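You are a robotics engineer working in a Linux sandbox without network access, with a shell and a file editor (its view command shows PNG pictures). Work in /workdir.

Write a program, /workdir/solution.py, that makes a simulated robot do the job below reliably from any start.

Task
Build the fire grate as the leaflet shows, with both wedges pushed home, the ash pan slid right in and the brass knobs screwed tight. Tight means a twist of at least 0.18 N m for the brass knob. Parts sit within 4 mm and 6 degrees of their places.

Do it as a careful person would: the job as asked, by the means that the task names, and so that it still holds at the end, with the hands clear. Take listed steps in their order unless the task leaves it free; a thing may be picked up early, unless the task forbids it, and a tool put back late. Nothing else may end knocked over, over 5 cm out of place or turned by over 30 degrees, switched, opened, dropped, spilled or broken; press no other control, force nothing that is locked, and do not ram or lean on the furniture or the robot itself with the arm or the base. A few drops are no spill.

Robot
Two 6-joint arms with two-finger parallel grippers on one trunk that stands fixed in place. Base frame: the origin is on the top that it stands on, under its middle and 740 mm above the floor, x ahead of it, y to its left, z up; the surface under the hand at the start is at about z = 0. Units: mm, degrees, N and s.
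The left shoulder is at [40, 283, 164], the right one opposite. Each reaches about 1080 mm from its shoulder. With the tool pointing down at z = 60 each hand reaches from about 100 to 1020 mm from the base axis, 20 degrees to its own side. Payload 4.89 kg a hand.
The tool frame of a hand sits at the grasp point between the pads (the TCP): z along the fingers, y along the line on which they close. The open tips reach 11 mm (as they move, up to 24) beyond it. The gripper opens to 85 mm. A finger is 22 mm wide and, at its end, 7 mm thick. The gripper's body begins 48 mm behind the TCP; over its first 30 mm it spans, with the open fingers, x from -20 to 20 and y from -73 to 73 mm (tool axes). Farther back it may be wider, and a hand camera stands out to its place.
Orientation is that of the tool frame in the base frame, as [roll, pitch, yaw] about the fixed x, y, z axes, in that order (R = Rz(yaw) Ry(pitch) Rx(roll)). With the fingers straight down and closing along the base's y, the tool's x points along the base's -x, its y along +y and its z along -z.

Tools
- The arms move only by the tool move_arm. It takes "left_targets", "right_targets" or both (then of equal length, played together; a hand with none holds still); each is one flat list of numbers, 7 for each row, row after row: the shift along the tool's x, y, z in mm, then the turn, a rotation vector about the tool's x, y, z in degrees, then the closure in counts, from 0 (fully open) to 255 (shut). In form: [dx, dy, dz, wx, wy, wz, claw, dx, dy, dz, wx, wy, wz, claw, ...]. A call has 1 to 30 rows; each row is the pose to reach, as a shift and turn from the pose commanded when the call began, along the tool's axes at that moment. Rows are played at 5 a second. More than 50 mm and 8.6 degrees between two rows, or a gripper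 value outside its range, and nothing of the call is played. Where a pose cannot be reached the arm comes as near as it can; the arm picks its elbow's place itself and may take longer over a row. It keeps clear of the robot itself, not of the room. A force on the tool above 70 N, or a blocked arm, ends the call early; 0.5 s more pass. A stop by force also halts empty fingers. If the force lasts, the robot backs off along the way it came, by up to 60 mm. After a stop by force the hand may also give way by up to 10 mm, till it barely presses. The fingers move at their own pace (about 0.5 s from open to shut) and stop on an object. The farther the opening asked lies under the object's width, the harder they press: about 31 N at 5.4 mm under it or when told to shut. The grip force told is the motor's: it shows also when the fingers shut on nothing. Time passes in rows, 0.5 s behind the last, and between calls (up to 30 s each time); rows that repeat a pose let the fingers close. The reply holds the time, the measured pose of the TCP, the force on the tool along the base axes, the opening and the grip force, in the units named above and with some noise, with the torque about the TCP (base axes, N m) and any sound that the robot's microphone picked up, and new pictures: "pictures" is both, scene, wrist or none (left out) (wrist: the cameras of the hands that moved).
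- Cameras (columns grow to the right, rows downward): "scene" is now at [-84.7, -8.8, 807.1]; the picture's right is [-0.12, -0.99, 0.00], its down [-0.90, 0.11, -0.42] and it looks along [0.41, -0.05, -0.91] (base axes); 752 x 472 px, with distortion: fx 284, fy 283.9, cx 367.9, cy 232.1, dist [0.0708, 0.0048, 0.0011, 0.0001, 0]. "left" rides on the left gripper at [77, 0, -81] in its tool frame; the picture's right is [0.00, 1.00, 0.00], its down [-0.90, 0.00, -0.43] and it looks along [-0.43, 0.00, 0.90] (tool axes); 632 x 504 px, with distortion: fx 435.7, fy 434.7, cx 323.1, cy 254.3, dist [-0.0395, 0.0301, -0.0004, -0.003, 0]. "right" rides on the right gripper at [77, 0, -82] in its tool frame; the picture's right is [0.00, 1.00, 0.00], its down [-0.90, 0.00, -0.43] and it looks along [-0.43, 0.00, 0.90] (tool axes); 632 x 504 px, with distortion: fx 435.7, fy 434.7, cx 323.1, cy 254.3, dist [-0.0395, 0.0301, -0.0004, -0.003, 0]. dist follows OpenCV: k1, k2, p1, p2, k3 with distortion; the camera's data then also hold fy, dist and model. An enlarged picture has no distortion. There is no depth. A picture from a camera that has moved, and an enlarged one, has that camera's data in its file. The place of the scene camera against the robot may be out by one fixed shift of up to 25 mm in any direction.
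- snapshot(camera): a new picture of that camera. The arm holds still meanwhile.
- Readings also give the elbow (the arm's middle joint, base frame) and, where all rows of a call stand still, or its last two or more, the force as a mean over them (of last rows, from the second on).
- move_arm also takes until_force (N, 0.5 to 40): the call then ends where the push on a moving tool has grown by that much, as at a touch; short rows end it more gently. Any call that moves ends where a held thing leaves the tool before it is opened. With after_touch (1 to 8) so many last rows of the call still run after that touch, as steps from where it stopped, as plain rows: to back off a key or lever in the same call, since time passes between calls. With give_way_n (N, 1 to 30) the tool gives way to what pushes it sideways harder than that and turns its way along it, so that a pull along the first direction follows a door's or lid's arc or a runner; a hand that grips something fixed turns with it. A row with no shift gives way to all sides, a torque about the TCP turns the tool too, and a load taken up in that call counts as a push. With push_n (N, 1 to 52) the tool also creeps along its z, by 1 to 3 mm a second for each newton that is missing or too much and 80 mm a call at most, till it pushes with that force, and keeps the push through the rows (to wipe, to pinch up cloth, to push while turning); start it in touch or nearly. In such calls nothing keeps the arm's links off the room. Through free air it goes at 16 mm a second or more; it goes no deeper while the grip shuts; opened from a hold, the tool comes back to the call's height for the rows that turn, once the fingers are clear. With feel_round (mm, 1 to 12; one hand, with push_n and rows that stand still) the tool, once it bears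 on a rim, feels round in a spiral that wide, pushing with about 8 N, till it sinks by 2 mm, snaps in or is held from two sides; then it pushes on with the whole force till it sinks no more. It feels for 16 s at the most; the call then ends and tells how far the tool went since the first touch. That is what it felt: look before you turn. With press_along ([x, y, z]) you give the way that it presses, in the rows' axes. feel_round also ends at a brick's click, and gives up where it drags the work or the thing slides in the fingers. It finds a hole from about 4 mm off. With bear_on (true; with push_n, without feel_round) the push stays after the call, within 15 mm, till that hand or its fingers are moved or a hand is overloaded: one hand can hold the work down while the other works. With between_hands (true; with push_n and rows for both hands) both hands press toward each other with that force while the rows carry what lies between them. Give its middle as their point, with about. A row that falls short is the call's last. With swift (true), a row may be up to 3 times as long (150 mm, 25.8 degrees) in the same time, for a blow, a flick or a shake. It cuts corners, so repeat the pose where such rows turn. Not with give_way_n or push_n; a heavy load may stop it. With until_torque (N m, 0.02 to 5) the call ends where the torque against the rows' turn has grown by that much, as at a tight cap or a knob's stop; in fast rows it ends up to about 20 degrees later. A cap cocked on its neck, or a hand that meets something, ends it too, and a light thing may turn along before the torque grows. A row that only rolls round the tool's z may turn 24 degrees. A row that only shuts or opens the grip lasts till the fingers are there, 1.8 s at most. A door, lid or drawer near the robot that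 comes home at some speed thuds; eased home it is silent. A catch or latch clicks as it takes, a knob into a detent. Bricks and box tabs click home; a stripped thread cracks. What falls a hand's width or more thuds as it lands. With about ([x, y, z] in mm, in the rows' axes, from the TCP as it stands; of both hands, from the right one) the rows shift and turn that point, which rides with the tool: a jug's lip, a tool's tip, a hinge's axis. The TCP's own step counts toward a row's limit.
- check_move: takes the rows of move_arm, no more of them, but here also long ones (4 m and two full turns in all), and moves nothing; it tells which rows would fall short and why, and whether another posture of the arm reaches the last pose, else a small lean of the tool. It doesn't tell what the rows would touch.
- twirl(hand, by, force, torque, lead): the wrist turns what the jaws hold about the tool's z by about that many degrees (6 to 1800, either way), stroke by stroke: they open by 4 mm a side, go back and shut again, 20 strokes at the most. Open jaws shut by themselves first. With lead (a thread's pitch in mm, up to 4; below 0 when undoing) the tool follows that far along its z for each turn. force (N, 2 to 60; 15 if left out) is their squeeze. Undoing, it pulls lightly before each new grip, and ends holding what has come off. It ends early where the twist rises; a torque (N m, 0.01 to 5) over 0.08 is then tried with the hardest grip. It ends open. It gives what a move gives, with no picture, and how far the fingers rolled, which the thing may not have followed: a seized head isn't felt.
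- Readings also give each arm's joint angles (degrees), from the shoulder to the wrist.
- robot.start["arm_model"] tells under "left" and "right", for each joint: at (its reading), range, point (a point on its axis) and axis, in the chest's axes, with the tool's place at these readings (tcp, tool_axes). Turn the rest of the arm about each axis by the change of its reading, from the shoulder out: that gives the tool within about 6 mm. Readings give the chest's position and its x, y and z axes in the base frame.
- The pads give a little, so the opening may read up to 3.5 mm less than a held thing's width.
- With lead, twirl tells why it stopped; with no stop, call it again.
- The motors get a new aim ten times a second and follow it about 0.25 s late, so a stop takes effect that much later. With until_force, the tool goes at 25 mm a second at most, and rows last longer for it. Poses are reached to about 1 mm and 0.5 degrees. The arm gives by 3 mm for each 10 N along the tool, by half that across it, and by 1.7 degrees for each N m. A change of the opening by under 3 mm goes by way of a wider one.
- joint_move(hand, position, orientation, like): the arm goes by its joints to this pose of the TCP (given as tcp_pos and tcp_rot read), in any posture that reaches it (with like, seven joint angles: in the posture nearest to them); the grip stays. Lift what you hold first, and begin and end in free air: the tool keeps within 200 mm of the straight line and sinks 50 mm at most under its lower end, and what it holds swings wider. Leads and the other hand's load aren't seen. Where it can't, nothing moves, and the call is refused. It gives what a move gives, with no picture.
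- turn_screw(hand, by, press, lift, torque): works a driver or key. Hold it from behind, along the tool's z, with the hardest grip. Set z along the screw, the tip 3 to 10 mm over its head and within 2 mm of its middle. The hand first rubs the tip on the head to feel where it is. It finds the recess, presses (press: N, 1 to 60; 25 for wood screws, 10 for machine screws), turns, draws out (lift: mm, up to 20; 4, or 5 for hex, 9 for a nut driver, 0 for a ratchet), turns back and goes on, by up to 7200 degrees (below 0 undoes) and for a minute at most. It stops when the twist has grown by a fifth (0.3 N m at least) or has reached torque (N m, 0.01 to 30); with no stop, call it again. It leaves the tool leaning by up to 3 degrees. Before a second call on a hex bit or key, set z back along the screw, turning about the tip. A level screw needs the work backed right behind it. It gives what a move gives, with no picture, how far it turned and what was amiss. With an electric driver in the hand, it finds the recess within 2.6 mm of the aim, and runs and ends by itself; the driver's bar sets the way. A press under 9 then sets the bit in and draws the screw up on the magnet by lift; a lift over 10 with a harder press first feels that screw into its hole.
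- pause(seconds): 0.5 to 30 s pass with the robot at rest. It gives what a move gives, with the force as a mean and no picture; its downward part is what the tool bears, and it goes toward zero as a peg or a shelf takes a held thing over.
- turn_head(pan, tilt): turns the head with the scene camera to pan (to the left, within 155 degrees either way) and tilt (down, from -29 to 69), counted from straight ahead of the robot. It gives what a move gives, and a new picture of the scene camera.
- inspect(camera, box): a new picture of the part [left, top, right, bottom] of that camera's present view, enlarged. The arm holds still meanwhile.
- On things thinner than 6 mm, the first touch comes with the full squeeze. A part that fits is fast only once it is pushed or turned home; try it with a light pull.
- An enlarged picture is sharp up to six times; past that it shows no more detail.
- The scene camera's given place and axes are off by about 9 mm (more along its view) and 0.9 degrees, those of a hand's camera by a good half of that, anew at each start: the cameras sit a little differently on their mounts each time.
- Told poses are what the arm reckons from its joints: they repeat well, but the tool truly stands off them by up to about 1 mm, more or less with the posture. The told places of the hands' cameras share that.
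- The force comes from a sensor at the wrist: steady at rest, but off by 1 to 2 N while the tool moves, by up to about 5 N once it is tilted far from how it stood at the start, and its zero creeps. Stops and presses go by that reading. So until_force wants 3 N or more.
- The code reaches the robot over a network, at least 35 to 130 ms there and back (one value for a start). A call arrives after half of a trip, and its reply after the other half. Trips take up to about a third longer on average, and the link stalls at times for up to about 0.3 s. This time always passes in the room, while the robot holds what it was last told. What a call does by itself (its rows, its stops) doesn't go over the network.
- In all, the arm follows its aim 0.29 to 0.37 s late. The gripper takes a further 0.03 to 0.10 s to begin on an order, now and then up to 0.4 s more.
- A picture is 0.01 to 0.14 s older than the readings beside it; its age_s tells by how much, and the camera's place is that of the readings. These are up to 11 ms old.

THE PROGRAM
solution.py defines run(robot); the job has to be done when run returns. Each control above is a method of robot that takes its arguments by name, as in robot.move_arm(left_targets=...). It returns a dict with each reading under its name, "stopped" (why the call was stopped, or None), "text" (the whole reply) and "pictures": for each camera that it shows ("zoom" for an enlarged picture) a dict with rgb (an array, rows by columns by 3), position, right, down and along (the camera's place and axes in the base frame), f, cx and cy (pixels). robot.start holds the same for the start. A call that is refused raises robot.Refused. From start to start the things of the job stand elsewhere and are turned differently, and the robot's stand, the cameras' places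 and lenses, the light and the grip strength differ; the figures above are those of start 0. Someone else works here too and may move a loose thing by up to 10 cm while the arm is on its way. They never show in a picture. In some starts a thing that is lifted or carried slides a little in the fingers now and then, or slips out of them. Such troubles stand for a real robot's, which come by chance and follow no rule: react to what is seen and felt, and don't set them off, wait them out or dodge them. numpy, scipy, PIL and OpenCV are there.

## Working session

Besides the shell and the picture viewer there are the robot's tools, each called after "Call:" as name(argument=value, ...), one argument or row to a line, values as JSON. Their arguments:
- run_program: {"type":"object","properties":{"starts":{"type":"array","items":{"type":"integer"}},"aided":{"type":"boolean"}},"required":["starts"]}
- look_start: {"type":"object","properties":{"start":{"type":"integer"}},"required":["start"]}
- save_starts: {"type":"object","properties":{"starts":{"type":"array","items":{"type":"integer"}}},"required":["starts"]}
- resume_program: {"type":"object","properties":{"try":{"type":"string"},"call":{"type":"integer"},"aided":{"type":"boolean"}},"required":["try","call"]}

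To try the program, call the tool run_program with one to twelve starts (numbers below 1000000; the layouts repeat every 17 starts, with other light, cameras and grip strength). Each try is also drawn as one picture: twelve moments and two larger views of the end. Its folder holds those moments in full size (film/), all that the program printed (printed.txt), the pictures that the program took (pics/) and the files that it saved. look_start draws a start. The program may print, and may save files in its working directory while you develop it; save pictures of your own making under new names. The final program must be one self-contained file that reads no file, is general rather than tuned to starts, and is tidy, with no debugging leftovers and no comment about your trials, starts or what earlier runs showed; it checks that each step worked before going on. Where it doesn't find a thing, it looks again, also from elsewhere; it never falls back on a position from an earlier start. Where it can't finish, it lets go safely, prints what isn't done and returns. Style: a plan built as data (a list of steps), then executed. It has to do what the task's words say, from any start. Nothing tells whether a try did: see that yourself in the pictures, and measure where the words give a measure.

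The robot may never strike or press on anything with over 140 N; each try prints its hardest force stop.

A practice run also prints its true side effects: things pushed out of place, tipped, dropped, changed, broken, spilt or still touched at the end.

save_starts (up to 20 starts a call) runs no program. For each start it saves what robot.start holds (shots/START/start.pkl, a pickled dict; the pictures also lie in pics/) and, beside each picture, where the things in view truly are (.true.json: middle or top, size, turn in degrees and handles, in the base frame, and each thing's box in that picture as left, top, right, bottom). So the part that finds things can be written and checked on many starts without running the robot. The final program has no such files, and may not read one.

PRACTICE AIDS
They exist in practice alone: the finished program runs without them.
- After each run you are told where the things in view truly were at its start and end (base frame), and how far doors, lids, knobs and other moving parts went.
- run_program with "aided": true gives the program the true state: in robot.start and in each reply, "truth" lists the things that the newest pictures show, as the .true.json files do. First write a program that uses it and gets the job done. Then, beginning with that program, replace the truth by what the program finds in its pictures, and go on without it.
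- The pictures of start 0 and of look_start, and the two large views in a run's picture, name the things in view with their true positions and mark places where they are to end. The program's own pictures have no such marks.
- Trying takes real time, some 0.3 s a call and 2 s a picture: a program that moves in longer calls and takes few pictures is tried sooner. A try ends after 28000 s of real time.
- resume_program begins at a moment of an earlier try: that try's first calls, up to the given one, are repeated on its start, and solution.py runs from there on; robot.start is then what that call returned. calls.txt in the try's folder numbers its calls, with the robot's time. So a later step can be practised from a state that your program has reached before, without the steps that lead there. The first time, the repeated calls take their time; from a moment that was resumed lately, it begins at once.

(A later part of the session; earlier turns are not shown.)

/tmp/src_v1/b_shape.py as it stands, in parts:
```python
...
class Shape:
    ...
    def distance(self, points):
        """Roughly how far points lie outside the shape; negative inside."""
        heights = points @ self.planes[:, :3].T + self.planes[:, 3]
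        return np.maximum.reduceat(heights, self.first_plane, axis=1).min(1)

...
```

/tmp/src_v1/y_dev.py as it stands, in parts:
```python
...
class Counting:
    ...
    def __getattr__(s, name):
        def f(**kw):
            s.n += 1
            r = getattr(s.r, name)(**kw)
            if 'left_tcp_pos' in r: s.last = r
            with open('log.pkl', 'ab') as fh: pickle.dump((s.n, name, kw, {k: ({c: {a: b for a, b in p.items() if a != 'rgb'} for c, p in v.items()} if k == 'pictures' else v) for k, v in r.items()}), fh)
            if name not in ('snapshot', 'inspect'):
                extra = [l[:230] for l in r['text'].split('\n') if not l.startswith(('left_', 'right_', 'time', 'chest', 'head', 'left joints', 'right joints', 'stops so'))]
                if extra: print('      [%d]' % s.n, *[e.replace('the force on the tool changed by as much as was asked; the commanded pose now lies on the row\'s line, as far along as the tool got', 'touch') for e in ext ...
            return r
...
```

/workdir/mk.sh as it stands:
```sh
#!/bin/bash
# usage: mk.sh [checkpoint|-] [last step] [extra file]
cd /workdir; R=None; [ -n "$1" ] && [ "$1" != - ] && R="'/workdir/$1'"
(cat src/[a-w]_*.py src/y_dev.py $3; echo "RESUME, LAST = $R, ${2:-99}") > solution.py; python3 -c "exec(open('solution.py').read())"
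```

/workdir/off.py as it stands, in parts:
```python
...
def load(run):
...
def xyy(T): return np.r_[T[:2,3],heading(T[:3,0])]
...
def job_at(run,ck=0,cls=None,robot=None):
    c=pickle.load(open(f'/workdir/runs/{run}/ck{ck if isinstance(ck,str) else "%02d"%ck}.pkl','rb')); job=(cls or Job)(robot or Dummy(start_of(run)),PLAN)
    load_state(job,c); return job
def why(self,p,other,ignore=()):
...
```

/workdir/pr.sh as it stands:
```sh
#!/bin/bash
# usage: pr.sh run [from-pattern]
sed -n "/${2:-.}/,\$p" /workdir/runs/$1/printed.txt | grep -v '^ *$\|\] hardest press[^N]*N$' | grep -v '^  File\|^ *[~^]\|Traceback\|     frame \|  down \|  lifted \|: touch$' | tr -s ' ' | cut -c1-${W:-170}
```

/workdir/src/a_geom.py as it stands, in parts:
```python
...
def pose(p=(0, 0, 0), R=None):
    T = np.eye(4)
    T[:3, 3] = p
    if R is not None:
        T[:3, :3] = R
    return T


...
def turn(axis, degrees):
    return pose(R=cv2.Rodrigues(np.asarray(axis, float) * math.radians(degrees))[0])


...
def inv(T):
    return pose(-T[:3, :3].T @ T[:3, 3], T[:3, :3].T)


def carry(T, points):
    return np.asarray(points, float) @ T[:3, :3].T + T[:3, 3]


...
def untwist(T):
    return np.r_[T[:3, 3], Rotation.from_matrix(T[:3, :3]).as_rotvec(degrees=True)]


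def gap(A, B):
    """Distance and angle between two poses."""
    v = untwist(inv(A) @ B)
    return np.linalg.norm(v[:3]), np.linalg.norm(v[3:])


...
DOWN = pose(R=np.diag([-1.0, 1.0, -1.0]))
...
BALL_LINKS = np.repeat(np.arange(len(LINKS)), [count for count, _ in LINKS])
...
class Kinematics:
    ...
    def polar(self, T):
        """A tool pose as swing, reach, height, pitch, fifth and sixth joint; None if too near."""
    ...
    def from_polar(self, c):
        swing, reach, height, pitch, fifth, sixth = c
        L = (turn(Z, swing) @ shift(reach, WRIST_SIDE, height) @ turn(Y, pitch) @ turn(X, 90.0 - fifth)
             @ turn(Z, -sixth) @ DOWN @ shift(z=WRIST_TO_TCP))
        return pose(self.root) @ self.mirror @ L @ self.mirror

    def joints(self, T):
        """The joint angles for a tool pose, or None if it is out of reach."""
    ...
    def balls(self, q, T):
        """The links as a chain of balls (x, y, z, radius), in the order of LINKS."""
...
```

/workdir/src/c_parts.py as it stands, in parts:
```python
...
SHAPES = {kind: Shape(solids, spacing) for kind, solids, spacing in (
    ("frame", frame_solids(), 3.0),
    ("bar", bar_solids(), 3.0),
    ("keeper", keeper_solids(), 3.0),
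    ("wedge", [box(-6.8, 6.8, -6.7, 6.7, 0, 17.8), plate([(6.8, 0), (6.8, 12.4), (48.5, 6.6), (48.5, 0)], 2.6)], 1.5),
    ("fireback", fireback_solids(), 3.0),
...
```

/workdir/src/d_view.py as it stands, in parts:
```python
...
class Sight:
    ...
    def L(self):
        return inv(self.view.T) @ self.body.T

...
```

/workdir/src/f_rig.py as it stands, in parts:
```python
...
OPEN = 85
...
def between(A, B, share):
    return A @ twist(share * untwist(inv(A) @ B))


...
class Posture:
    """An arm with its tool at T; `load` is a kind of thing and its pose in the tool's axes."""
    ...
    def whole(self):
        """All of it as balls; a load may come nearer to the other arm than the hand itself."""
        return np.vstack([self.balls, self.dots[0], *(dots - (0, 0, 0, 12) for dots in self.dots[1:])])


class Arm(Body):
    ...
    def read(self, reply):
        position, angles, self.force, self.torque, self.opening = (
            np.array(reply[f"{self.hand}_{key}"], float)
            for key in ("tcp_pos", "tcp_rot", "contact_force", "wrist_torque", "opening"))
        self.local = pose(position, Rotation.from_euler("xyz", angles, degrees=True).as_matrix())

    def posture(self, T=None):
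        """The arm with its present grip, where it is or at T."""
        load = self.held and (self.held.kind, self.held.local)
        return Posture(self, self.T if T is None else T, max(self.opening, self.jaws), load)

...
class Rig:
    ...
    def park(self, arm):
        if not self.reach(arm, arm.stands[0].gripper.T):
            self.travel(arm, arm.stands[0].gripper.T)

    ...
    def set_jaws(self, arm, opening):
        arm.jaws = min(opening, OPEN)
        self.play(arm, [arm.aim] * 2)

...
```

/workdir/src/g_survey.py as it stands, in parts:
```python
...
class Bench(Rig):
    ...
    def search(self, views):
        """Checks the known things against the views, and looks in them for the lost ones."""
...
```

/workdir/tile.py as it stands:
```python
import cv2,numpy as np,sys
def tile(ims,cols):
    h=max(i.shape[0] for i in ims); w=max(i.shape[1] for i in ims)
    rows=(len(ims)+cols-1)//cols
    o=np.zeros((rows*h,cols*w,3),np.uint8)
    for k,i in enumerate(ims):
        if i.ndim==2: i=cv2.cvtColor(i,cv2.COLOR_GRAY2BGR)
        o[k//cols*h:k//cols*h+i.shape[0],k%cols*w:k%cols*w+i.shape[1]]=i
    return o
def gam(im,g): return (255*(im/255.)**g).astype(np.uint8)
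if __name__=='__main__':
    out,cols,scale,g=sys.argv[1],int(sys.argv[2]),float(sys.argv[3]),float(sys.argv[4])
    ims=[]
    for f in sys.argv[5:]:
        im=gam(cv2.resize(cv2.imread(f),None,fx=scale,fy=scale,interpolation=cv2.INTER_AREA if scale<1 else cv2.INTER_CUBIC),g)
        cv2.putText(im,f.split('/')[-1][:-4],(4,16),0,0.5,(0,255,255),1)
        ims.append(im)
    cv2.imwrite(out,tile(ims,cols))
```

```bash
cd /workdir && W=330 ./pr.sh 015_start3 "^CK 17" | head -32; W=330 ./pr.sh 015_start4 "^CK 06" | head -24;  W=330 ./pr.sh 015_start4 "^CK 18" | head -16; ls runs/015_start0 | grep -v "jpg\|^ck"
```

```text
CK 17 plain rail call 454 t 811.0 cpu 51
 move plain rail [ 200. -363. 0.] left at [ 5.9 0. 28.2] z [-0.3 0. -1. ] open 33.4 cost 4.5
 look 458 0.97 [0.3 0.9 0. 0. 0. 0.1]
 grip 467 [0.97, 0.91] [-0.2 0.1 -0.4 0.3 -0.5 0.5]
 lean [ 0.1 -0.1] 0.06
 in 470 [ 0.3 0.2 -0.5 -0.2 0. 0.1] F [ 0.5 -1.9 -2.3] M [13. 9. -1.] w 12.2
 seat 476 0.95 [ 0.4 -0.8 0.5 -0.1 1.1 179.8]
CK 18 twisted rail call 478 t 857.7 cpu 54
 move twisted rail [ 76. -220. 0.] right at [ 5.5 0. 28.3] z [-0.5 0. -0.9] open 33 cost 3.7
 look 481 0.79 [ 0.3 0.3 0. 0. 0. -0.2]
 grip 490 [0.35, 0.47, 0.47] [ 1.8 0.1 5. -0. -14. 0. ]
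 lean [0.1 0.9] 0.31
 in 493 [ 6.9 -0.4 -8. 0.1 -0.1 0.2] F [-1.6 -0.3 2.4] M [14. 1. 8.] w 12.5
 grip 497 [0.34, 0.53, 0.38] [ -0.5 0.2 2.8 0. -13.2 0. ]
 lean [0.8 1.2] 0.39
 in 500 [-2.7 -0.3 2. 0.3 0.3 -0. ] F [-4.5 -0.6 3.6] M [ 12. 5. -12.] w 11.8
 [502] right hand out of reach, approached as far as the arm can: row 1 (row 1: the arm would meet the other arm; short by 5.0 mm and 0.0 degrees)
Trouble: the right arm ended 75 mm short (no stop was told)
 @ 502 perform/set_in/let_go/release/follow 
CK 18_502 twisted rail call 502 t 898.7 cpu 55
 [504] left hand out of reach, approached as far as the arm can: row 2 (row 2: the arm would meet the other arm; short by 6.0 mm and 0.0 degrees)
 [506] right hand out of reach, approached as far as the arm can: row 1 (row 1: the arm would meet the other arm; short by 4.0 mm and 0.0 degrees)
 doubt twisted rail [319. -32. 129.] 0.25 1.0
 found twisted rail 1.7 [249. -24. 55.3] [ 0.4 -0.9 -0. ]
 move twisted rail [244. -21. 57.] right at [-30.2 18. 6. ] z [-0.3 -1. 0. ] open 33 cost 1.3
 look 524 0.85 [-0.5 0.2 -0.1 0. 0.1 0. ]
 move twisted rail [241. -24. 116.] left at [19.8 0. 24. ] z [-0.3 0. -1. ] open 33 cost 3.2
 grip 534 [0.78, 0.75] [-0.3 0.4 0.2 -0.2 0.2 -0.1]
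 [539] right hand out of reach, approached as far as the arm can: row 3 (row 3: joint 6 at its end (1 is at the shoulder); short by 17.0 mm and 0.0 degrees)
Trouble: the right arm ended 42 mm short (no stop was told)
 @ 539 perform/set_in/lower/fetch/pick_up/hand_over/release/follow 
CK 18_539 twisted rail call 539 t 983.6 cpu 63
CK 06 bar 4 call 185 t 361.3 cpu 28
 move bar [ 93. 302. 0.] right at [-31. 0. 28.3] z [ 0.5 0. -0.9] open 25.8 cost 5.7
 look 188 0.96 [-2.2 -0.7 0. 0. 0. -0.1]
 [189] right hand out of reach, approached as far as the arm can: row 3 (row 3: the arm would meet the robot's body; short by 10.0 mm and 0.0 degrees)
Trouble: the right arm ended 15 mm short (no stop was told)
 @ 189 perform/set_in/lower/fetch/pick_up/take/grip/follow 
CK 06_189 bar 4 call 189 t 371.3 cpu 29
 move bar [ 95. 303. 0.] right at [-24.1 0. 26.7] z [ 0.7 0. -0.7] open 25.8 cost 6.0
 look 209 0.97 [-0.4 1.1 0. 0. 0. -0. ]
 [210] right hand out of reach, approached as far as the arm can: row 4 (row 4: the arm would meet the robot's body; short by 7.0 mm and 0.0 degrees)
 [211] right hand out of reach, approached as far as the arm can: row 9 (row 9: the arm would meet the robot's body; short by 6.0 mm and 0.0 degrees)
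Trouble: the fingers met something on their way to the bar
 @ 211 perform/set_in/lower/fetch/pick_up/take/grip 
CK 06_211 bar 4 call 211 t 429.6 cpu 33
 move bar [ 95. 302. 0.] right at [-12.1 0. 26.7] z [ 0.7 0. -0.7] open 16.8 cost 6.6
 look 230 0.95 [ 1.1 -1.1 0. 0. 0. 0. ]
 [231] right hand out of reach, approached as far as the arm can: row 2 (row 2: the arm would meet the robot's body; short by 9.0 mm and 0.0 degrees)
Trouble: the right arm ended 23 mm short (no stop was told)
 @ 231 perform/set_in/lower/fetch/pick_up/take/grip/follow 
CK 06_231 bar 4 call 231 t 483.7 cpu 37
 move bar [ 94. 303. 0.] right at [-71. 0. 42.6] z [ 0. 0. -1.] open 33.8 cost 7.8
 look 251 0.96 [-0.3 0.1 0. 0. 0. 0.1]
 grip 261 [0.52, 0.85] [-0.9 -0.2 -1.2 0.1 14.6 -0.5]
 in 264 [-0.3 -0.2 -0.3 0.1 0.2 -0.2] F [0.4 0.9 0.3] M [-6. 2. 0.] w 12.0
CK 18 twisted rail call 516 t 1054.2 cpu 66
 move twisted rail [ 185. -384. 0.] left at [40.9 0. 28.2] z [-0.3 0. -1. ] open 25 cost 7.5
 look 519 0.83 [ 1.7 -0.1 0. 0. 0. 0. ]
 [520] left hand out of reach, approached as far as the arm can: row 3 (row 3: the arm would meet the robot's body; short by 5.0 mm and 0.0 degrees)
Trouble: the left arm ended 9 mm short (no stop was told)
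 @ 520 perform/set_in/lower/fetch/pick_up/take/grip/follow 
CK 18_520 twisted rail call 520 t 1065.0 cpu 66
 move twisted rail [ 185. -382. 0.] left at [40.9 0. 28.2] z [-0.3 0. -1. ] open 25 cost 7.6
 look 543 0.83 [-0.9 0.1 0. 0. 0. 0.1]
 [544] left hand out of reach, approached as far as the arm can: row 3 (row 3: the arm would meet the robot's body; short by 8.0 mm and 0.0 degrees)
Trouble: the left arm ended 13 mm short (no stop was told)
 @ 544 perform/set_in/lower/fetch/pick_up/take/grip/follow 
CK 18_544 twisted rail call 544 t 1128.8 cpu 69
 move twisted rail [ 185. -383. 0.] left at [40.9 0. 28.2] z [-0.3 0. -1. ] open 33 cost 10.3
 look 567 0.81 [ 1. -0.1 0. 0. 0. -0.2]
 [568] left hand out of reach, approached as far as the arm can: row 3 (row 3: the arm would meet the robot's body; short by 5.0 mm and 0.0 degrees)
calls.txt
film
film.png
log.pkl
pics
printed.txt
search0144.pkl
search0450.pkl
search0514.pkl
search0529.pkl
search0543.pkl
search0559.pkl
search0573.pkl
search0588.pkl
search0650.pkl
solution.py
start.pkl
```

```bash
cd /workdir && sed -i "s/'right joints', 'stops so'))/'right joints', 'stops so', 'hardest press'))/" src/y_dev.py && sed -i "s/grep -v '^ \*\$' |/grep -v '^ *\$\\\\|\\\\] hardest press[^N]*N\$' |/" pr.sh && cat >> off.py <<'EOF'
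def read_log(run):
    f=open(f'/workdir/runs/{run}/log.pkl','rb'); L={}
    while True:
        try: n,*rest=pickle.load(f); L[n]=rest
        except EOFError: return L
def show_log(run,lo,hi):
    for n,(name,kw,r) in read_log(run).items():
        if lo<=n<=hi and name in('move_arm','twirl'):
            h=kw.get('hand') or [k for k in kw if 'targets' in k][0].split('_')[0]
            print(n,name,h,len(kw.get(h+'_targets',[]))//7,kw.get('until_force',''),r['time'],r[h+'_tcp_pos'],'F',r[h+'_contact_force'],'w',r[h+'_opening'],r[h+'_finger_force'],(r['stopped'] or '')[:70])
def at_call(job,L,n):
    for a in job.arms: a.read(L[n][2]); a.aim=a.T; a.jaws=float(a.opening)
EOF
cat > t43.py <<'EOF'
from off import *
show_log('015_start0',225,230); show_log('015_start0',352,356); show_log('015_start0',430,436); show_log('015_start14',399,404)
for run,ck,calls in (('015_start0',6,(226,227,229)),('015_start3',18,(501,502,504,506)),('015_start4',6,(189,210,211,231)),('015_start4',18,(520,544,568,595))):
    job=job_at(run,ck); L=read_log(run)
    for n in calls:
        at_call(job,L,n); P=[a.posture() for a in job.arms]
        D=cdist(P[0].whole[:,:3],P[1].whole[:,:3])-P[0].whole[:,3:]-P[1].whole[:,3]; i,j=np.unravel_index(D.argmin(),D.shape)
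        nm=lambda p,i:'link%d'%BALL_LINKS[i] if i<len(BALL_LINKS) else 'grip%s'%carry(inv(p.gripper.T),p.whole[i,:3]).round()
        print(run,n,[why(job,p,q.whole) for p,q in zip(P,P[::-1])],'arms %.0f'%D.min(),nm(P[0],i),nm(P[1],j),P[0].whole[i,:3].round(),P[1].whole[j,:3].round())
EOF
python3 t43.py
```

```text
225 move_arm right 2  444.8 [427.9, 244.6, 130.1] F [2.6, -0.4, -2.4] w 12.1 31.3 
226 move_arm left 2  446.2 [371.4, 274.5, 129.5] F [1.1, -0.2, -0.6] w 21.6 0.1 
227 move_arm left 6  448.6 [370.3, 304.0, 171.7] F [1.3, 0.6, -0.8] w 21.6 0.0 stopped in row 6 (left hand): the arm was blocked (forearm on somethin
228 move_arm left 2  449.8 [370.3, 303.9, 171.7] F [1.3, 0.4, -0.7] w 21.6 0.1 
229 move_arm left 13 12 452.4 [367.6, 303.1, 183.8] F [1.9, 0.3, -1.3] w 21.6 0.1 stopped in row 7 (left hand): the arm was blocked (forearm on somethin
230 move_arm right 2  453.6 [427.9, 244.9, 129.1] F [2.5, -0.4, -0.9] w 12.1 30.6 
352 move_arm right 5  694.8 [371.6, 193.3, 95.8] F [1.5, 1.0, -1.6] w 13.9 30.7 
353 move_arm right 7 6 696.4 [370.6, 186.6, 95.7] F [2.0, 2.0, -2.2] w 13.9 30.4 stopped in row 5 (right hand): the force on the tool changed by as muc
354 move_arm right 7  698.6 [370.4, 193.0, 121.1] F [1.6, 0.9, -1.9] w 13.9 30.7 
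355 move_arm right 2  699.8 [370.4, 193.0, 120.9] F [1.2, 1.0, -2.2] w 13.9 30.6 
356 move_arm left 12  703.8 [501.3, 248.7, 277.7] F [-0.2, -0.1, 0.1] w 85.2 0.0 
430 move_arm right 5  844.2 [515.0, -310.5, 138.3] F [0.7, 0.0, -0.4] w 27.2 0.0 
431 move_arm right 9 6 846.7 [515.0, -310.5, 96.7] F [2.1, 1.0, -0.4] w 27.2 0.1 
432 move_arm right 2  848.3 [515.0, -310.5, 96.7] F [1.3, 0.9, -0.7] w 5.6 30.4 
433 move_arm right 7  850.6 [515.2, -310.5, 156.6] F [0.6, -0.3, -1.2] w 0.0 23.9 stopped in row 7 (right hand): the held thing left the tool; the comma
434 move_arm right 2  851.8 [515.2, -310.5, 156.6] F [0.2, -0.2, -1.1] w 0.0 23.6 
435 move_arm right 15  855.6 [514.3, -270.0, 331.8] F [0.5, -0.3, -0.5] w 0.0 23.9 
436 move_arm right 2  857.4 [514.3, -270.0, 331.6] F [0.6, 0.1, -0.8] w 85.2 0.0 
399 move_arm right 5  740.4 [515.8, -258.9, 138.4] F [0.2, -0.7, 0.6] w 27.4 0.0 
400 move_arm right 9 6 742.9 [516.1, -258.9, 97.4] F [0.5, -1.3, 1.0] w 27.4 0.1 
401 move_arm right 2  744.2 [516.0, -258.9, 97.3] F [-0.9, -1.0, 1.4] w 5.7 37.1 
402 move_arm right 7  746.6 [516.0, -259.3, 157.4] F [0.1, -0.4, 0.4] w 0.0 28.3 stopped in row 7 (right hand): the held thing left the tool; the comma
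403 move_arm right 2  747.8 [516.0, -259.3, 157.3] F [0.0, -0.4, 0.5] w 0.0 28.1 
404 move_arm right 15  751.5 [514.9, -269.6, 332.3] F [-0.4, -0.2, 0.3] w 0.0 28.2 
015_start0 226 ['other:6', 'other:6'] arms 24 grip[ 16.  45. -23.] grip[-16. -40. -23.] [388. 259. 178.] [411. 257. 174.]
015_start0 227 ['wall:5', 'other:19'] arms 37 grip[11. 18. 18.] grip[-16. -41. -23.] [381. 279. 171.] [411. 257. 174.]
015_start0 229 ['wall:5', 'other:22'] arms 40 grip[11. 18. 18.] grip[-16. -41. -23.] [379. 278. 183.] [411. 258. 174.]
015_start3 501 ['other:4', 'post6:2'] arms 22 grip[-11. -43.   4.] link4 [433.  92. 320.] [382.  63. 358.]
015_start3 502 ['other:3', 'post6:3'] arms 21 grip[-11. -49.  -8.] link4 [435. 101. 331.] [382.  67. 361.]
015_start3 504 ['other:4', 'post6:3'] arms 22 grip[-11. -42.   4.] link4 [435.  93. 324.] [382.  67. 361.]
015_start3 506 ['other:4', 'post6:3'] arms 22 grip[-11. -42.   4.] link4 [435.  93. 324.] [382.  67. 361.]
015_start4 189 ['other:27', 'bar17:15'] arms 45 link0 grip[-18. -50. -28.] [ 60. 420.  94.] [150. 354. 111.]
015_start4 210 ['wall:26', 'bar17:8'] arms 50 link0 grip[ 8. 26. 18.] [ 60. 420.  54.] [135. 329.  54.]
015_start4 211 ['other:13', 'bar17:4'] arms 31 link1 grip[102.  17. -80.] [ 33. 374. 170.] [110. 320. 164.]
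015_start4 231 ['wall:28', 'bar17:18'] arms 53 link0 grip[ -7. -22.  19.] [ 60. 420.  54.] [134. 324.  64.]
015_start4 520 ['other:16', 'other:16'] arms 34 grip[ 20.  58. -46.] link0 [ 123. -340.  127.] [  60. -420.  134.]
015_start4 544 ['other:13', 'other:13'] arms 31 grip[-20. -64. -58.] link0 [ 116. -339.  143.] [  60. -420.  134.]
015_start4 568 ['other:14', 'other:14'] arms 32 grip[ 19.  60. -46.] link0 [ 120. -340.  128.] [  60. -420.  134.]
015_start4 595 ['other:16', 'other:16'] arms 34 grip[ 21.  67. -78.] link1 [ 111. -317.  159.] [  34. -374.  170.]
```

View /workdir/runs/015_start3/o0490_grip.jpg

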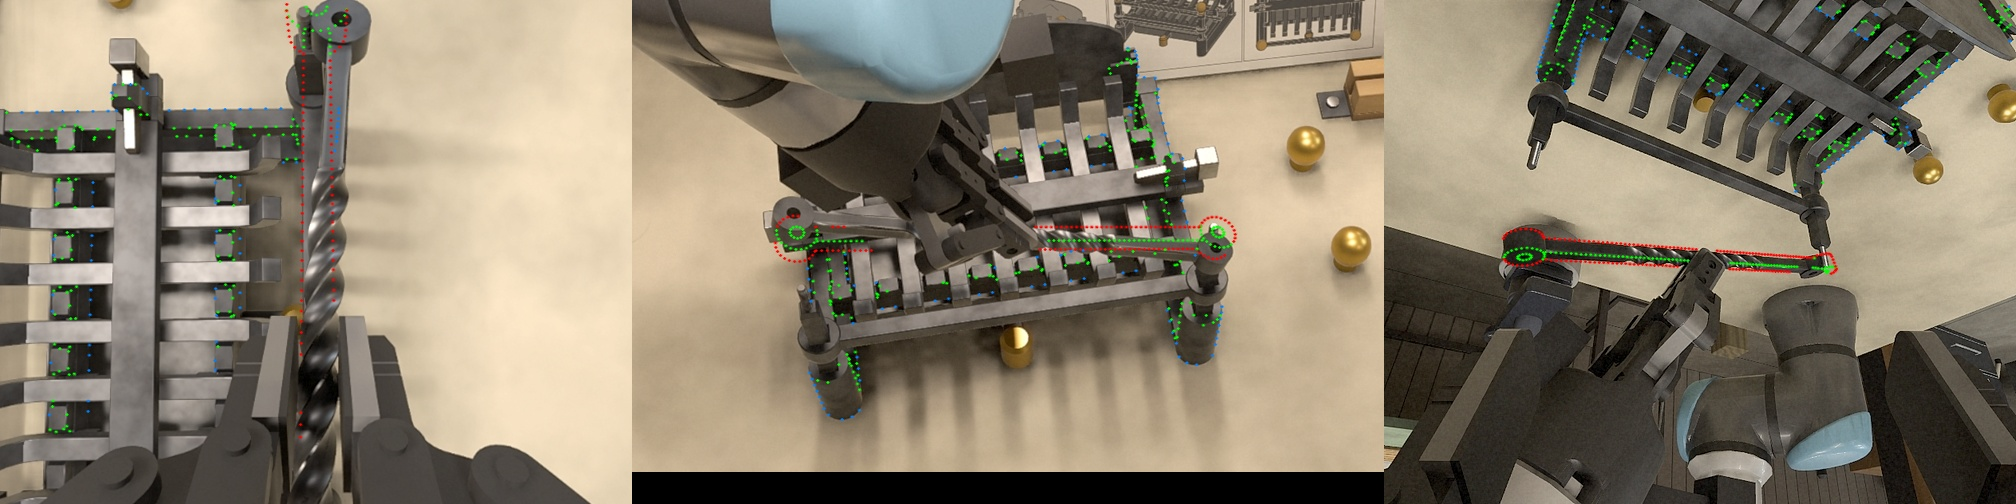

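```bash
cd /workdir && cat > t44.py <<'EOF'
from off import *
job=job_at('015_start0',6); L=read_log('015_start0'); print('wall',job.wall,xyy(job.table.T))
for n in (226,227,229):
    at_call(job,L,n); p=job.arms[0].posture(); print(n,p.q,L[n][2]['left_elbow'],L[n][2]['left_joint angles'])
    for l in range(8):
        b=p.balls[BALL_LINKS==l]; i=(b[:,1]+b[:,3]).argmax(); print('   ',l,b[i].round(),round(b[i,1]+b[i,3]),end='')
    print()
for r in ('015_start3','015_start4','015_start14','010_start1','010_start2','010_start5','010_start10','010_start12'):
    j=job_at(r,0); print(r,round(j.wall,1),xyy(j.table.T),xyy(j.leaflet.T),[xyy(b.T)[:2] for b in j.bodies if b.kind=='fireback holder'])
EOF
python3 t44.py; ls runs/015_start0/film; head -1 <(grep ^CK runs/015_start4/printed.txt)
cat > src/x8.py <<'EOF'
def experiment(job):
    rng = np.random.default_rng(0); out = []
    for a in job.arms: job.park(a)
    for a in job.arms:
        job.set_jaws(a, 30)
        for n in range(260):
            cx, cy = [(60, 420), (60, -420), (0, 0)][n % 3]
            ang = math.radians(rng.uniform(-100, 100) if cy == 0 else rng.uniform(-30, 100) * -np.sign(cy)); d = np.array([math.cos(ang), math.sin(ang), 0])
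            R = turn(Z, math.degrees(ang) + rng.uniform(-70, 70)) @ turn(Y, rng.choice([0, 0, 15, 30, 45])) @ turn(Z, rng.uniform(0, 360)) @ DOWN
            z = rng.choice([28, 28, 60, 100])
            P = [pose(np.array([cx, cy, z]) + r * d) @ R for r in np.arange(320, 60, -12.)]
            P = [T for T in P if a.kinematics.joints(T) is not None]
            if len(P) < 6: continue
            c0, c1 = a.kinematics.polar(a.aim), a.kinematics.polar(P[0])
            P = [a.kinematics.from_polar(c) for c in np.linspace(c0, c1, 9)[1:-1]] + P
            rows = [float(v) for T in P for v in (*untwist(inv(a.aim) @ T), 165)]
            try: text = job.robot.r.check_move(**{a.hand + '_targets': rows})['text']
            except Exception as e: text = 'REFUSED ' + str(e)
            out.append((a.hand, P, a.other.T, text))
        job.set_jaws(a, OPEN)
    pickle.dump(out, open('probes.pkl', 'wb'))
    for o in out[:6]: print(o[3][:420])
EOF
./mk.sh runs/015_start4/ck00.pkl 0 src/x8.py
```

```text
wall 595.7105097458505 [331.2 -12.3  -0.4]
226 [-30.3 -17.8 142.6  98.1  52.1 140.4] [-49.0, 348.0, 569.0] [-30.3, -17.8, 0.0, 142.6, 98.1, 52.1, 140.5]
    0 [ 60. 420.  14.  68.] 488    1 [ 60. 420. 174.  63.] 483    2 [141. 282. 164.  58.] 340    3 [-42. 337. 569.  63.] 400    4 [226. 517. 345.  48.] 565    5 [226. 517. 345.  46.] 563    6 [370. 455. 308.  46.] 501    7 [370. 455. 308.  44.] 499
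227 [-35.4 -21.7 136.8  85.1  54.6 134.9] [-64.1, 323.2, 559.1] [-35.4, -21.7, 0.0, 136.8, 85.1, 54.6, 134.9]
    0 [ 60. 420.  14.  68.] 488    1 [ 60. 420. 174.  63.] 483    2 [153. 290. 164.  58.] 348    3 [-56. 313. 559.  63.] 376    4 [222. 535. 393.  48.] 583    5 [222. 535. 393.  46.] 581    6 [370. 484. 351.  46.] 530    7 [370. 484. 351.  44.] 528
229 [-35.5 -22.8 135.4  82.1  54.8 134.5] [-70.2, 318.9, 556.0] [-35.5, -22.8, 0.0, 135.5, 82.1, 54.8, 134.5]
    0 [ 60. 420.  14.  68.] 488    1 [ 60. 420. 174.  63.] 483    2 [153. 290. 164.  58.] 348    3 [-62. 308. 556.  63.] 371    4 [221. 534. 405.  48.] 582    5 [221. 534. 405.  46.] 580    6 [369. 484. 362.  46.] 530    7 [369. 484. 362.  44.] 528
015_start3 548.1 [331.9 -59.9  -0.3] [ 557.1 -124.9    0.2] [array([ 516.6, -360.6])]
015_start4 547.0 [347.7 -61.    0.4] [ 556.  -115.6    0. ] [array([ 515.2, -359.8])]
015_start14 649.6 [348.4  41.6  -0.4] [557.1 -11.   -1.5] [array([ 515.4, -260.6])]
010_start1 597.0 [281.8 -11.    0.2] [504.4 -52.7   0.2] [array([ 465.2, -308.8])]
010_start2 648.5 [331.4  40.5   0.3] [554.7  -3.3   0.2] [array([ 515.2, -259.4])]
010_start5 649.7 [298.8  41.7  -0.1] [509.9 -20.8   0.5] [array([ 465.2, -259.2])]
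010_start10 648.0 [330.8  40.   -0.1] [554.4 -24.2   1.3] [array([ 513.7, -261.1])]
010_start12 647.6 [331.1  39.6   0.4] [547.9  -9.3   2.1] [array([ 514.4, -260.1])]
00_0s.png
01_46s.png
02_95s.png
03_152s.png
04_241s.png
05_351s.png
06_541s.png
07_749s.png
08_932s.png
09_1098s.png
10_1357s.png
11_1577s.png
CK 00 bar 1 call 54 t 103.7 cpu 10
```

Call:
resume_program(
  try="runs/015_start4",
  call=54,
  aided=true,
)

```text
start 4: the program ran to its end; ended at 165 s after 482 calls; force stops 0; side effects: none; picture: runs/016_start4/film.png
truly, at the start (base frame, mm): grate frame middle [323.0, -69.0, 44.0], turned 9.0 degrees; grate bar middle [240.0, 467.0, 20.0], turned -171.0 degrees; grate bar middle [95.0, 303.0, 20.0], turned -178.0 degrees; grate bar middle [232.0, 124.0, 20.0], turned 176.0 degrees; grate bar middle [222.0, 255.0, 20.0], turned 2.0 degrees; grate bar middle [287.0, 211.0, 20.0], turned 7.0 degrees; grate bar middle [266.0, 172.0, 20.0], turned -1.0 degrees; grate bar middle [462.0, 138.0, 20.0], turned 17.0 degrees; flat keeper middle [317.0, -488.0, 4.0], turned 98.0 degrees; bright wedge middle [346.0, -294.0, 9.0], turned -113.0 degrees; front post middle [445.0, -406.0, 69.0], turned -90.0 degrees; bright wedge middle [397.0, -382.0, 9.0], turned -97.0 degrees; front post middle [445.0, -464.0, 69.0], turned -90.0 degrees; plain rail middle [260.0, -370.0, 6.0], turned -90.0 degrees; twisted rail middle [185.0, -382.0, 6.0], turned -85.0 degrees; arched fireback middle [515.0, -360.0, 54.0], turned -90.0 degrees
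truly, at the end (base frame, mm): grate frame middle [323.0, -69.0, 44.0], turned 9.0 degrees; grate bar middle [240.0, 467.0, 20.0], turned -171.0 degrees; grate bar middle [95.0, 303.0, 20.0], turned -178.0 degrees; grate bar middle [232.0, 124.0, 20.0], turned 176.0 degrees; grate bar middle [222.0, 255.0, 20.0], turned 2.0 degrees; grate bar middle [287.0, 211.0, 20.0], turned 7.0 degrees; grate bar middle [266.0, 172.0, 20.0], turned -1.0 degrees; grate bar middle [462.0, 138.0, 20.0], turned 17.0 degrees; flat keeper middle [317.0, -488.0, 4.0], turned 98.0 degrees; bright wedge middle [346.0, -294.0, 9.0], turned -113.0 degrees; front post middle [445.0, -406.0, 69.0], turned -90.0 degrees; bright wedge middle [397.0, -382.0, 9.0], turned -97.0 degrees; front post middle [445.0, -464.0, 69.0], turned -90.0 degrees; plain rail middle [260.0, -370.0, 6.0], turned -90.0 degrees; twisted rail middle [185.0, -382.0, 6.0], turned -85.0 degrees; arched fireback middle [515.0, -360.0, 54.0], turned -90.0 degrees
```

```bash
cd /workdir && W=420 ./pr.sh 016_start4 | head -6; cat > t45.py <<'EOF'
from off import *
import re
D=pickle.load(open('runs/016_start4/probes.pkl','rb')); print(len(D))
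print(Counter(m for d in D for m in re.findall(r'\(row \d+: ([^;(]*)',d[3])[:1]))
EOF
python3 t45.py
```

```text
every row is in reach
left hand would fall short: row 13, 14, 15, 16, 17, 18, 19, 20, 21, 22, 23, 24, 25, 26, 27, 28, 29 (row 13: the arm would meet the other arm; short by 13.0 mm and 0.0 degrees; no clear posture reaches the last pose from here)
every row is in reach
left hand would fall short: row 8, 9, 10 (row 8: the arm would meet the robot's body; short by 8.0 mm and 2.0 degrees; another posture of the arm reaches the last pose)
left hand would fall short: row 13, 14, 15, 16, 17, 18, 19, 20, 21, 22, 23, 24, 25, 26, 27, 28, 29 (row 13: the arm would meet the other arm; short by 11.0 mm and 0.0 degrees; no clear posture reaches the last pose from here)
left hand would fall short: row 7, 8, 9, 10, 11, 12, 13, 14, 15, 16, 17, 18, 19, 20, 21, 22, 23, 24, 25, 26, 27, 28, 29 (row 7: the arm would meet the other arm; short by 96.0 mm and 8.0 degrees; no clear posture reaches the last pose from here; it does with the tool turned by [1.0, 15.0, 0.0] degrees about the base axes)
478
Counter({"the arm would meet the robot's body": 204, 'the arm would meet the other arm': 152, 'joint 6 at its end ': 49})
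```

```bash
cd /workdir && cat > t45.py <<'EOF'
from off import *
import re
D=pickle.load(open('runs/016_start4/probes.pkl','rb')); job=job_at('015_start4',0); job.bodies=[job.bodies[0]]; job.wall=1e4
A={a.hand:a for a in job.arms}; E=[]; OK=[]
for hand,P,oT,text in D:
    a=A[hand]; m=re.search(r'\(row (\d+): ([^;]*); short by ([\d.]+) mm and ([\d.]+)',text); k=int(m[1])-1 if m else len(P)
    other=Posture(a.other,oT,85)
    OK+=[(a,T,other) for T in P[7:k]]
    if m and k>0 and 'joint' not in m[2]:
        d=gap(P[k-1],P[k])[0]; T=between(P[k-1],P[k],np.clip(1-float(m[3])/d,-.4,1)); E.append((a,T,other,m[2][-9:],k))
pickle.dump(([(a.hand,T,o.gripper.T,w,k) for a,T,o,w,k in E],[(a.hand,T,o.gripper.T) for a,T,o in OK]),open('probe_pts.pkl','wb'))
if __name__=='__main__':
  R={}
  for a,T,o,w,k in E:
    p=Posture(a,T,30); s=why(job,p,o.whole)
    if s!='reach': R.setdefault((w,s.split(':')[0]),[]).append(int(s.split(':')[1]))
  for k,v in sorted(R.items()): print(k,len(v),np.percentile(v,[0,25,50,75,90,100]))
EOF
python3 t45.py
```

```text
("ot's body", 'joint2') 12 [-8.  -8.  -7.  -7.  -6.1 -1. ]
("ot's body", 'joint5') 1 [5. 5. 5. 5. 5. 5.]
("ot's body", 'link-mast0') 11 [-32.  -19.5 -16.  -14.5  -5.   -3. ]
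("ot's body", 'mast0') 66 [-23.  -18.  -15.   -8.2  -4.   30. ]
("ot's body", 'other') 14 [-22.    0.8   5.    6.    9.1  14. ]
("ot's body", 'own') 100 [-43.  -20.5 -13.   -8.   -4.8   3. ]
('other arm', 'mast0') 1 [30. 30. 30. 30. 30. 30.]
('other arm', 'other') 151 [-59.  -24.  -18.   -8.5   0.   20. ]
```

```bash
cd /workdir && cat > t46.py <<'EOF'
from off import *
E,OK=pickle.load(open('probe_pts.pkl','rb')); job=job_at('015_start4',0); job.bodies=[job.bodies[0]]; job.wall=1e4; A={a.hand:a for a in job.arms}
L=read_log('015_start4'); ex=[]
for n,h in ((189,'right'),(210,'right'),(211,'right'),(231,'right'),(520,'left'),(544,'left'),(568,'left'),(595,'left')):
    at_call(job,L,n); ex.append((h,A[h].T,A[h].other.T,'LOG',n))
nm=lambda p,i:'link%d'%BALL_LINKS[i] if i<len(BALL_LINKS) else 'grip%s'%carry(inv(p.gripper.T),p.whole[i,:3]).round()
for h,T,oT,w,k in E+ex:
    a=A[h]; p=Posture(a,T,30); o=Posture(a.other,oT,85); s=why(job,p,o.whole)
    if s!='reach' and int(s.split(':')[1])>4:
        D=cdist(p.whole[:,:3],o.whole[:,:3])-p.whole[:,3:]-o.whole[:,3]; i,j=np.unravel_index(D.argmin(),D.shape)
        m=SHAPES['mast'].distance(p.balls[:,:3])-p.balls[:,3]
        print(h[0],w,k,s,T[:3,3].round(),T[:3,2],nm(p,i),nm(o,j),'q',p.q.round()[:5],'mast %.0f L%d'%(m.min(),BALL_LINKS[m.argmin()]))
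EOF
python3 t46.py | tr -s ' ' | sed 's/\. / /g; s/\.\]/]/g'
```

```text
l ot's body 25 other:6 [ 159 -358 28] [-0.5 -0.2 -0.9] grip[-11 -22 24] link0 q [ 64 48 73 119 60] mast 76 L2
l ot's body 24 other:5 [ 188 -428 28] [-0.4 -0.6 -0.7] grip[ 18 52 -28] link0 q [ 62 54 78 158 52] mast 72 L2
l ot's body 10 joint5:5 [127 304 60] [-0.5 0.5 -0.7] link6 link1 q [ 27 -10 146 93 105] mast 105 L6
l ot's body 23 other:5 [ 175 -353 28] [-0.3 -0 -1 ] grip[-21 -67 -78] link1 q [ 67 50 65 109 76] mast 60 L2
l ot's body 7 mast0:30 [243 287 45] [-0.7 -0.1 -0.7] link1 link1 q [ -4 1 139 97 87] mast 156 L1
l ot's body 24 other:10 [ 173 -359 60] [-0.7 0 -0.7] grip[ 8 -28 18] link0 q [61 57 50 81 52] mast 76 L2
l other arm 7 other:6 [ 192 -261 79] [ 0 0 -1] grip[ -56 -22 -110] link1 q [ 68 34 85 120 90] mast 90 L3
l ot's body 25 other:5 [ 167 -372 28] [-0.7 -0.1 -0.7] grip[11 22 24] link0 q [61 56 59 97 48] mast 77 L2
r other arm 7 mast0:30 [195 259 116] [-0.2 -0 -1 ] grip[-56 -6 -84] link2 q [ 63 34 78 105 78] mast 100 L3
r ot's body 24 other:7 [179 383 60] [-0.3 0.6 -0.7] grip[ 8 -28 18] link0 q [ 61 46 89 162 53] mast 88 L2
r other arm 6 other:20 [200 252 86] [-0.1 -0.2 -1 ] grip[-56 -6 -84] link1 q [ 66 38 75 101 89] mast 83 L3
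r ot's body 24 other:14 [168 347 28] [-0.7 -0.1 -0.7] grip[-11 18 24] link0 q [62 62 44 74 57] mast 64 L2
r ot's body 25 other:6 [174 400 28] [-0.7 0.2 -0.7] grip[11 15 24] link0 q [61 59 56 99 47] mast 73 L2
r LOG 189 other:25 [154 304 78] [-0.5 -0 -0.9] grip[-18 -52 -28] link0 q [64 44 70 98 64] mast 86 L2
r LOG 210 other:30 [154 304 62] [-0.7 -0 -0.7] grip[ 8 29 18] link0 q [60 49 66 87 53] mast 86 L2
r LOG 211 other:11 [126 303 35] [-0.7 -0 -0.7] grip[ 18 52 -28] link0 q [62 49 70 92 52] mast 78 L2
r LOG 231 mast0:30 [153 303 72] [-0.7 -0 -0.7] grip[-11 -22 24] link0 q [60 48 66 86 53] mast 87 L2
l LOG 520 other:15 [ 180 -328 77] [ 0 -0.3 -1 ] grip[ 20 60 -46] link0 q [ 69 37 86 138 86] mast 75 L3
l LOG 544 other:13 [ 179 -329 81] [ 0 -0.3 -1 ] grip[-20 -65 -58] link0 q [ 69 37 86 137 86] mast 76 L3
l LOG 568 other:15 [ 180 -328 78] [ 0 -0.3 -1 ] grip[ 20 59 -46] link0 q [ 69 37 86 137 86] mast 75 L3
l LOG 595 other:16 [ 179 -332 80] [ 0 -0.5 -0.9] grip[ 21 67 -78] link1 q [ 68 36 96 161 81] mast 80 L5
```

```bash
cd /workdir && ls && wc -l src/*.py && cat mk.sh pr.sh tr.sh
```

```text
ba.py
cal.pkl
dims.py
fitdims.py
meas.py
mk.sh
mont.py
mount12.pkl
off.py
old
pics
pr.sh
probe_pts.pkl
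runs
shots
sim.py
solution.py
src
start0
t.py
t40.py
t41.py
t42.py
t43.py
t44.py
t45.py
t46.py
t_find.py
tile.py
tr.sh
v
   143 src/a_geom.py
   101 src/b_shape.py
   124 src/c_parts.py
   275 src/d_view.py
   258 src/e_find.py
   270 src/f_rig.py
   173 src/g_survey.py
   213 src/h_plan.py
   173 src/i_hands.py
   366 src/j_job.py
    26 src/x1.py
    47 src/x2.py
    32 src/x3.py
    31 src/x4.py
    32 src/x5.py
    10 src/x6.py
    23 src/x7.py
    22 src/x8.py
    80 src/x_explore_base.py
    74 src/x_old_view.py
    68 src/y_dev.py
  2541 total
#!/bin/bash
# usage: mk.sh [checkpoint|-] [last step] [extra file]
cd /workdir; R=None; [ -n "$1" ] && [ "$1" != - ] && R="'/workdir/$1'"
(cat src/[a-w]_*.py src/y_dev.py $3; echo "RESUME, LAST = $R, ${2:-99}") > solution.py; python3 -c "exec(open('solution.py').read())"
#!/bin/bash
# usage: pr.sh run [from-pattern]
sed -n "/${2:-.}/,\$p" /workdir/runs/$1/printed.txt | grep -v '^ *$\|\] hardest press[^N]*N$' | grep -v '^  File\|^ *[~^]\|Traceback\|     frame \|  down \|  lifted \|: touch$' | tr -s ' ' | cut -c1-${W:-170}
#!/bin/bash
# troubles of runs: tr.sh 015
for d in /workdir/runs/$1*; do echo "== $(basename $d)"; awk '/^CK/{ck=$0; next} /Trouble|@|found|doubt|BUG|Error|Not done|built|undone|heard|left the tool/{if(ck){print ck; ck=""}; print}' $d/printed.txt | tr -s ' ' | sed 's/; the commanded pose is now the measured one//' | cut -c1-${W:-170} | head -${N:-30}; done
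```

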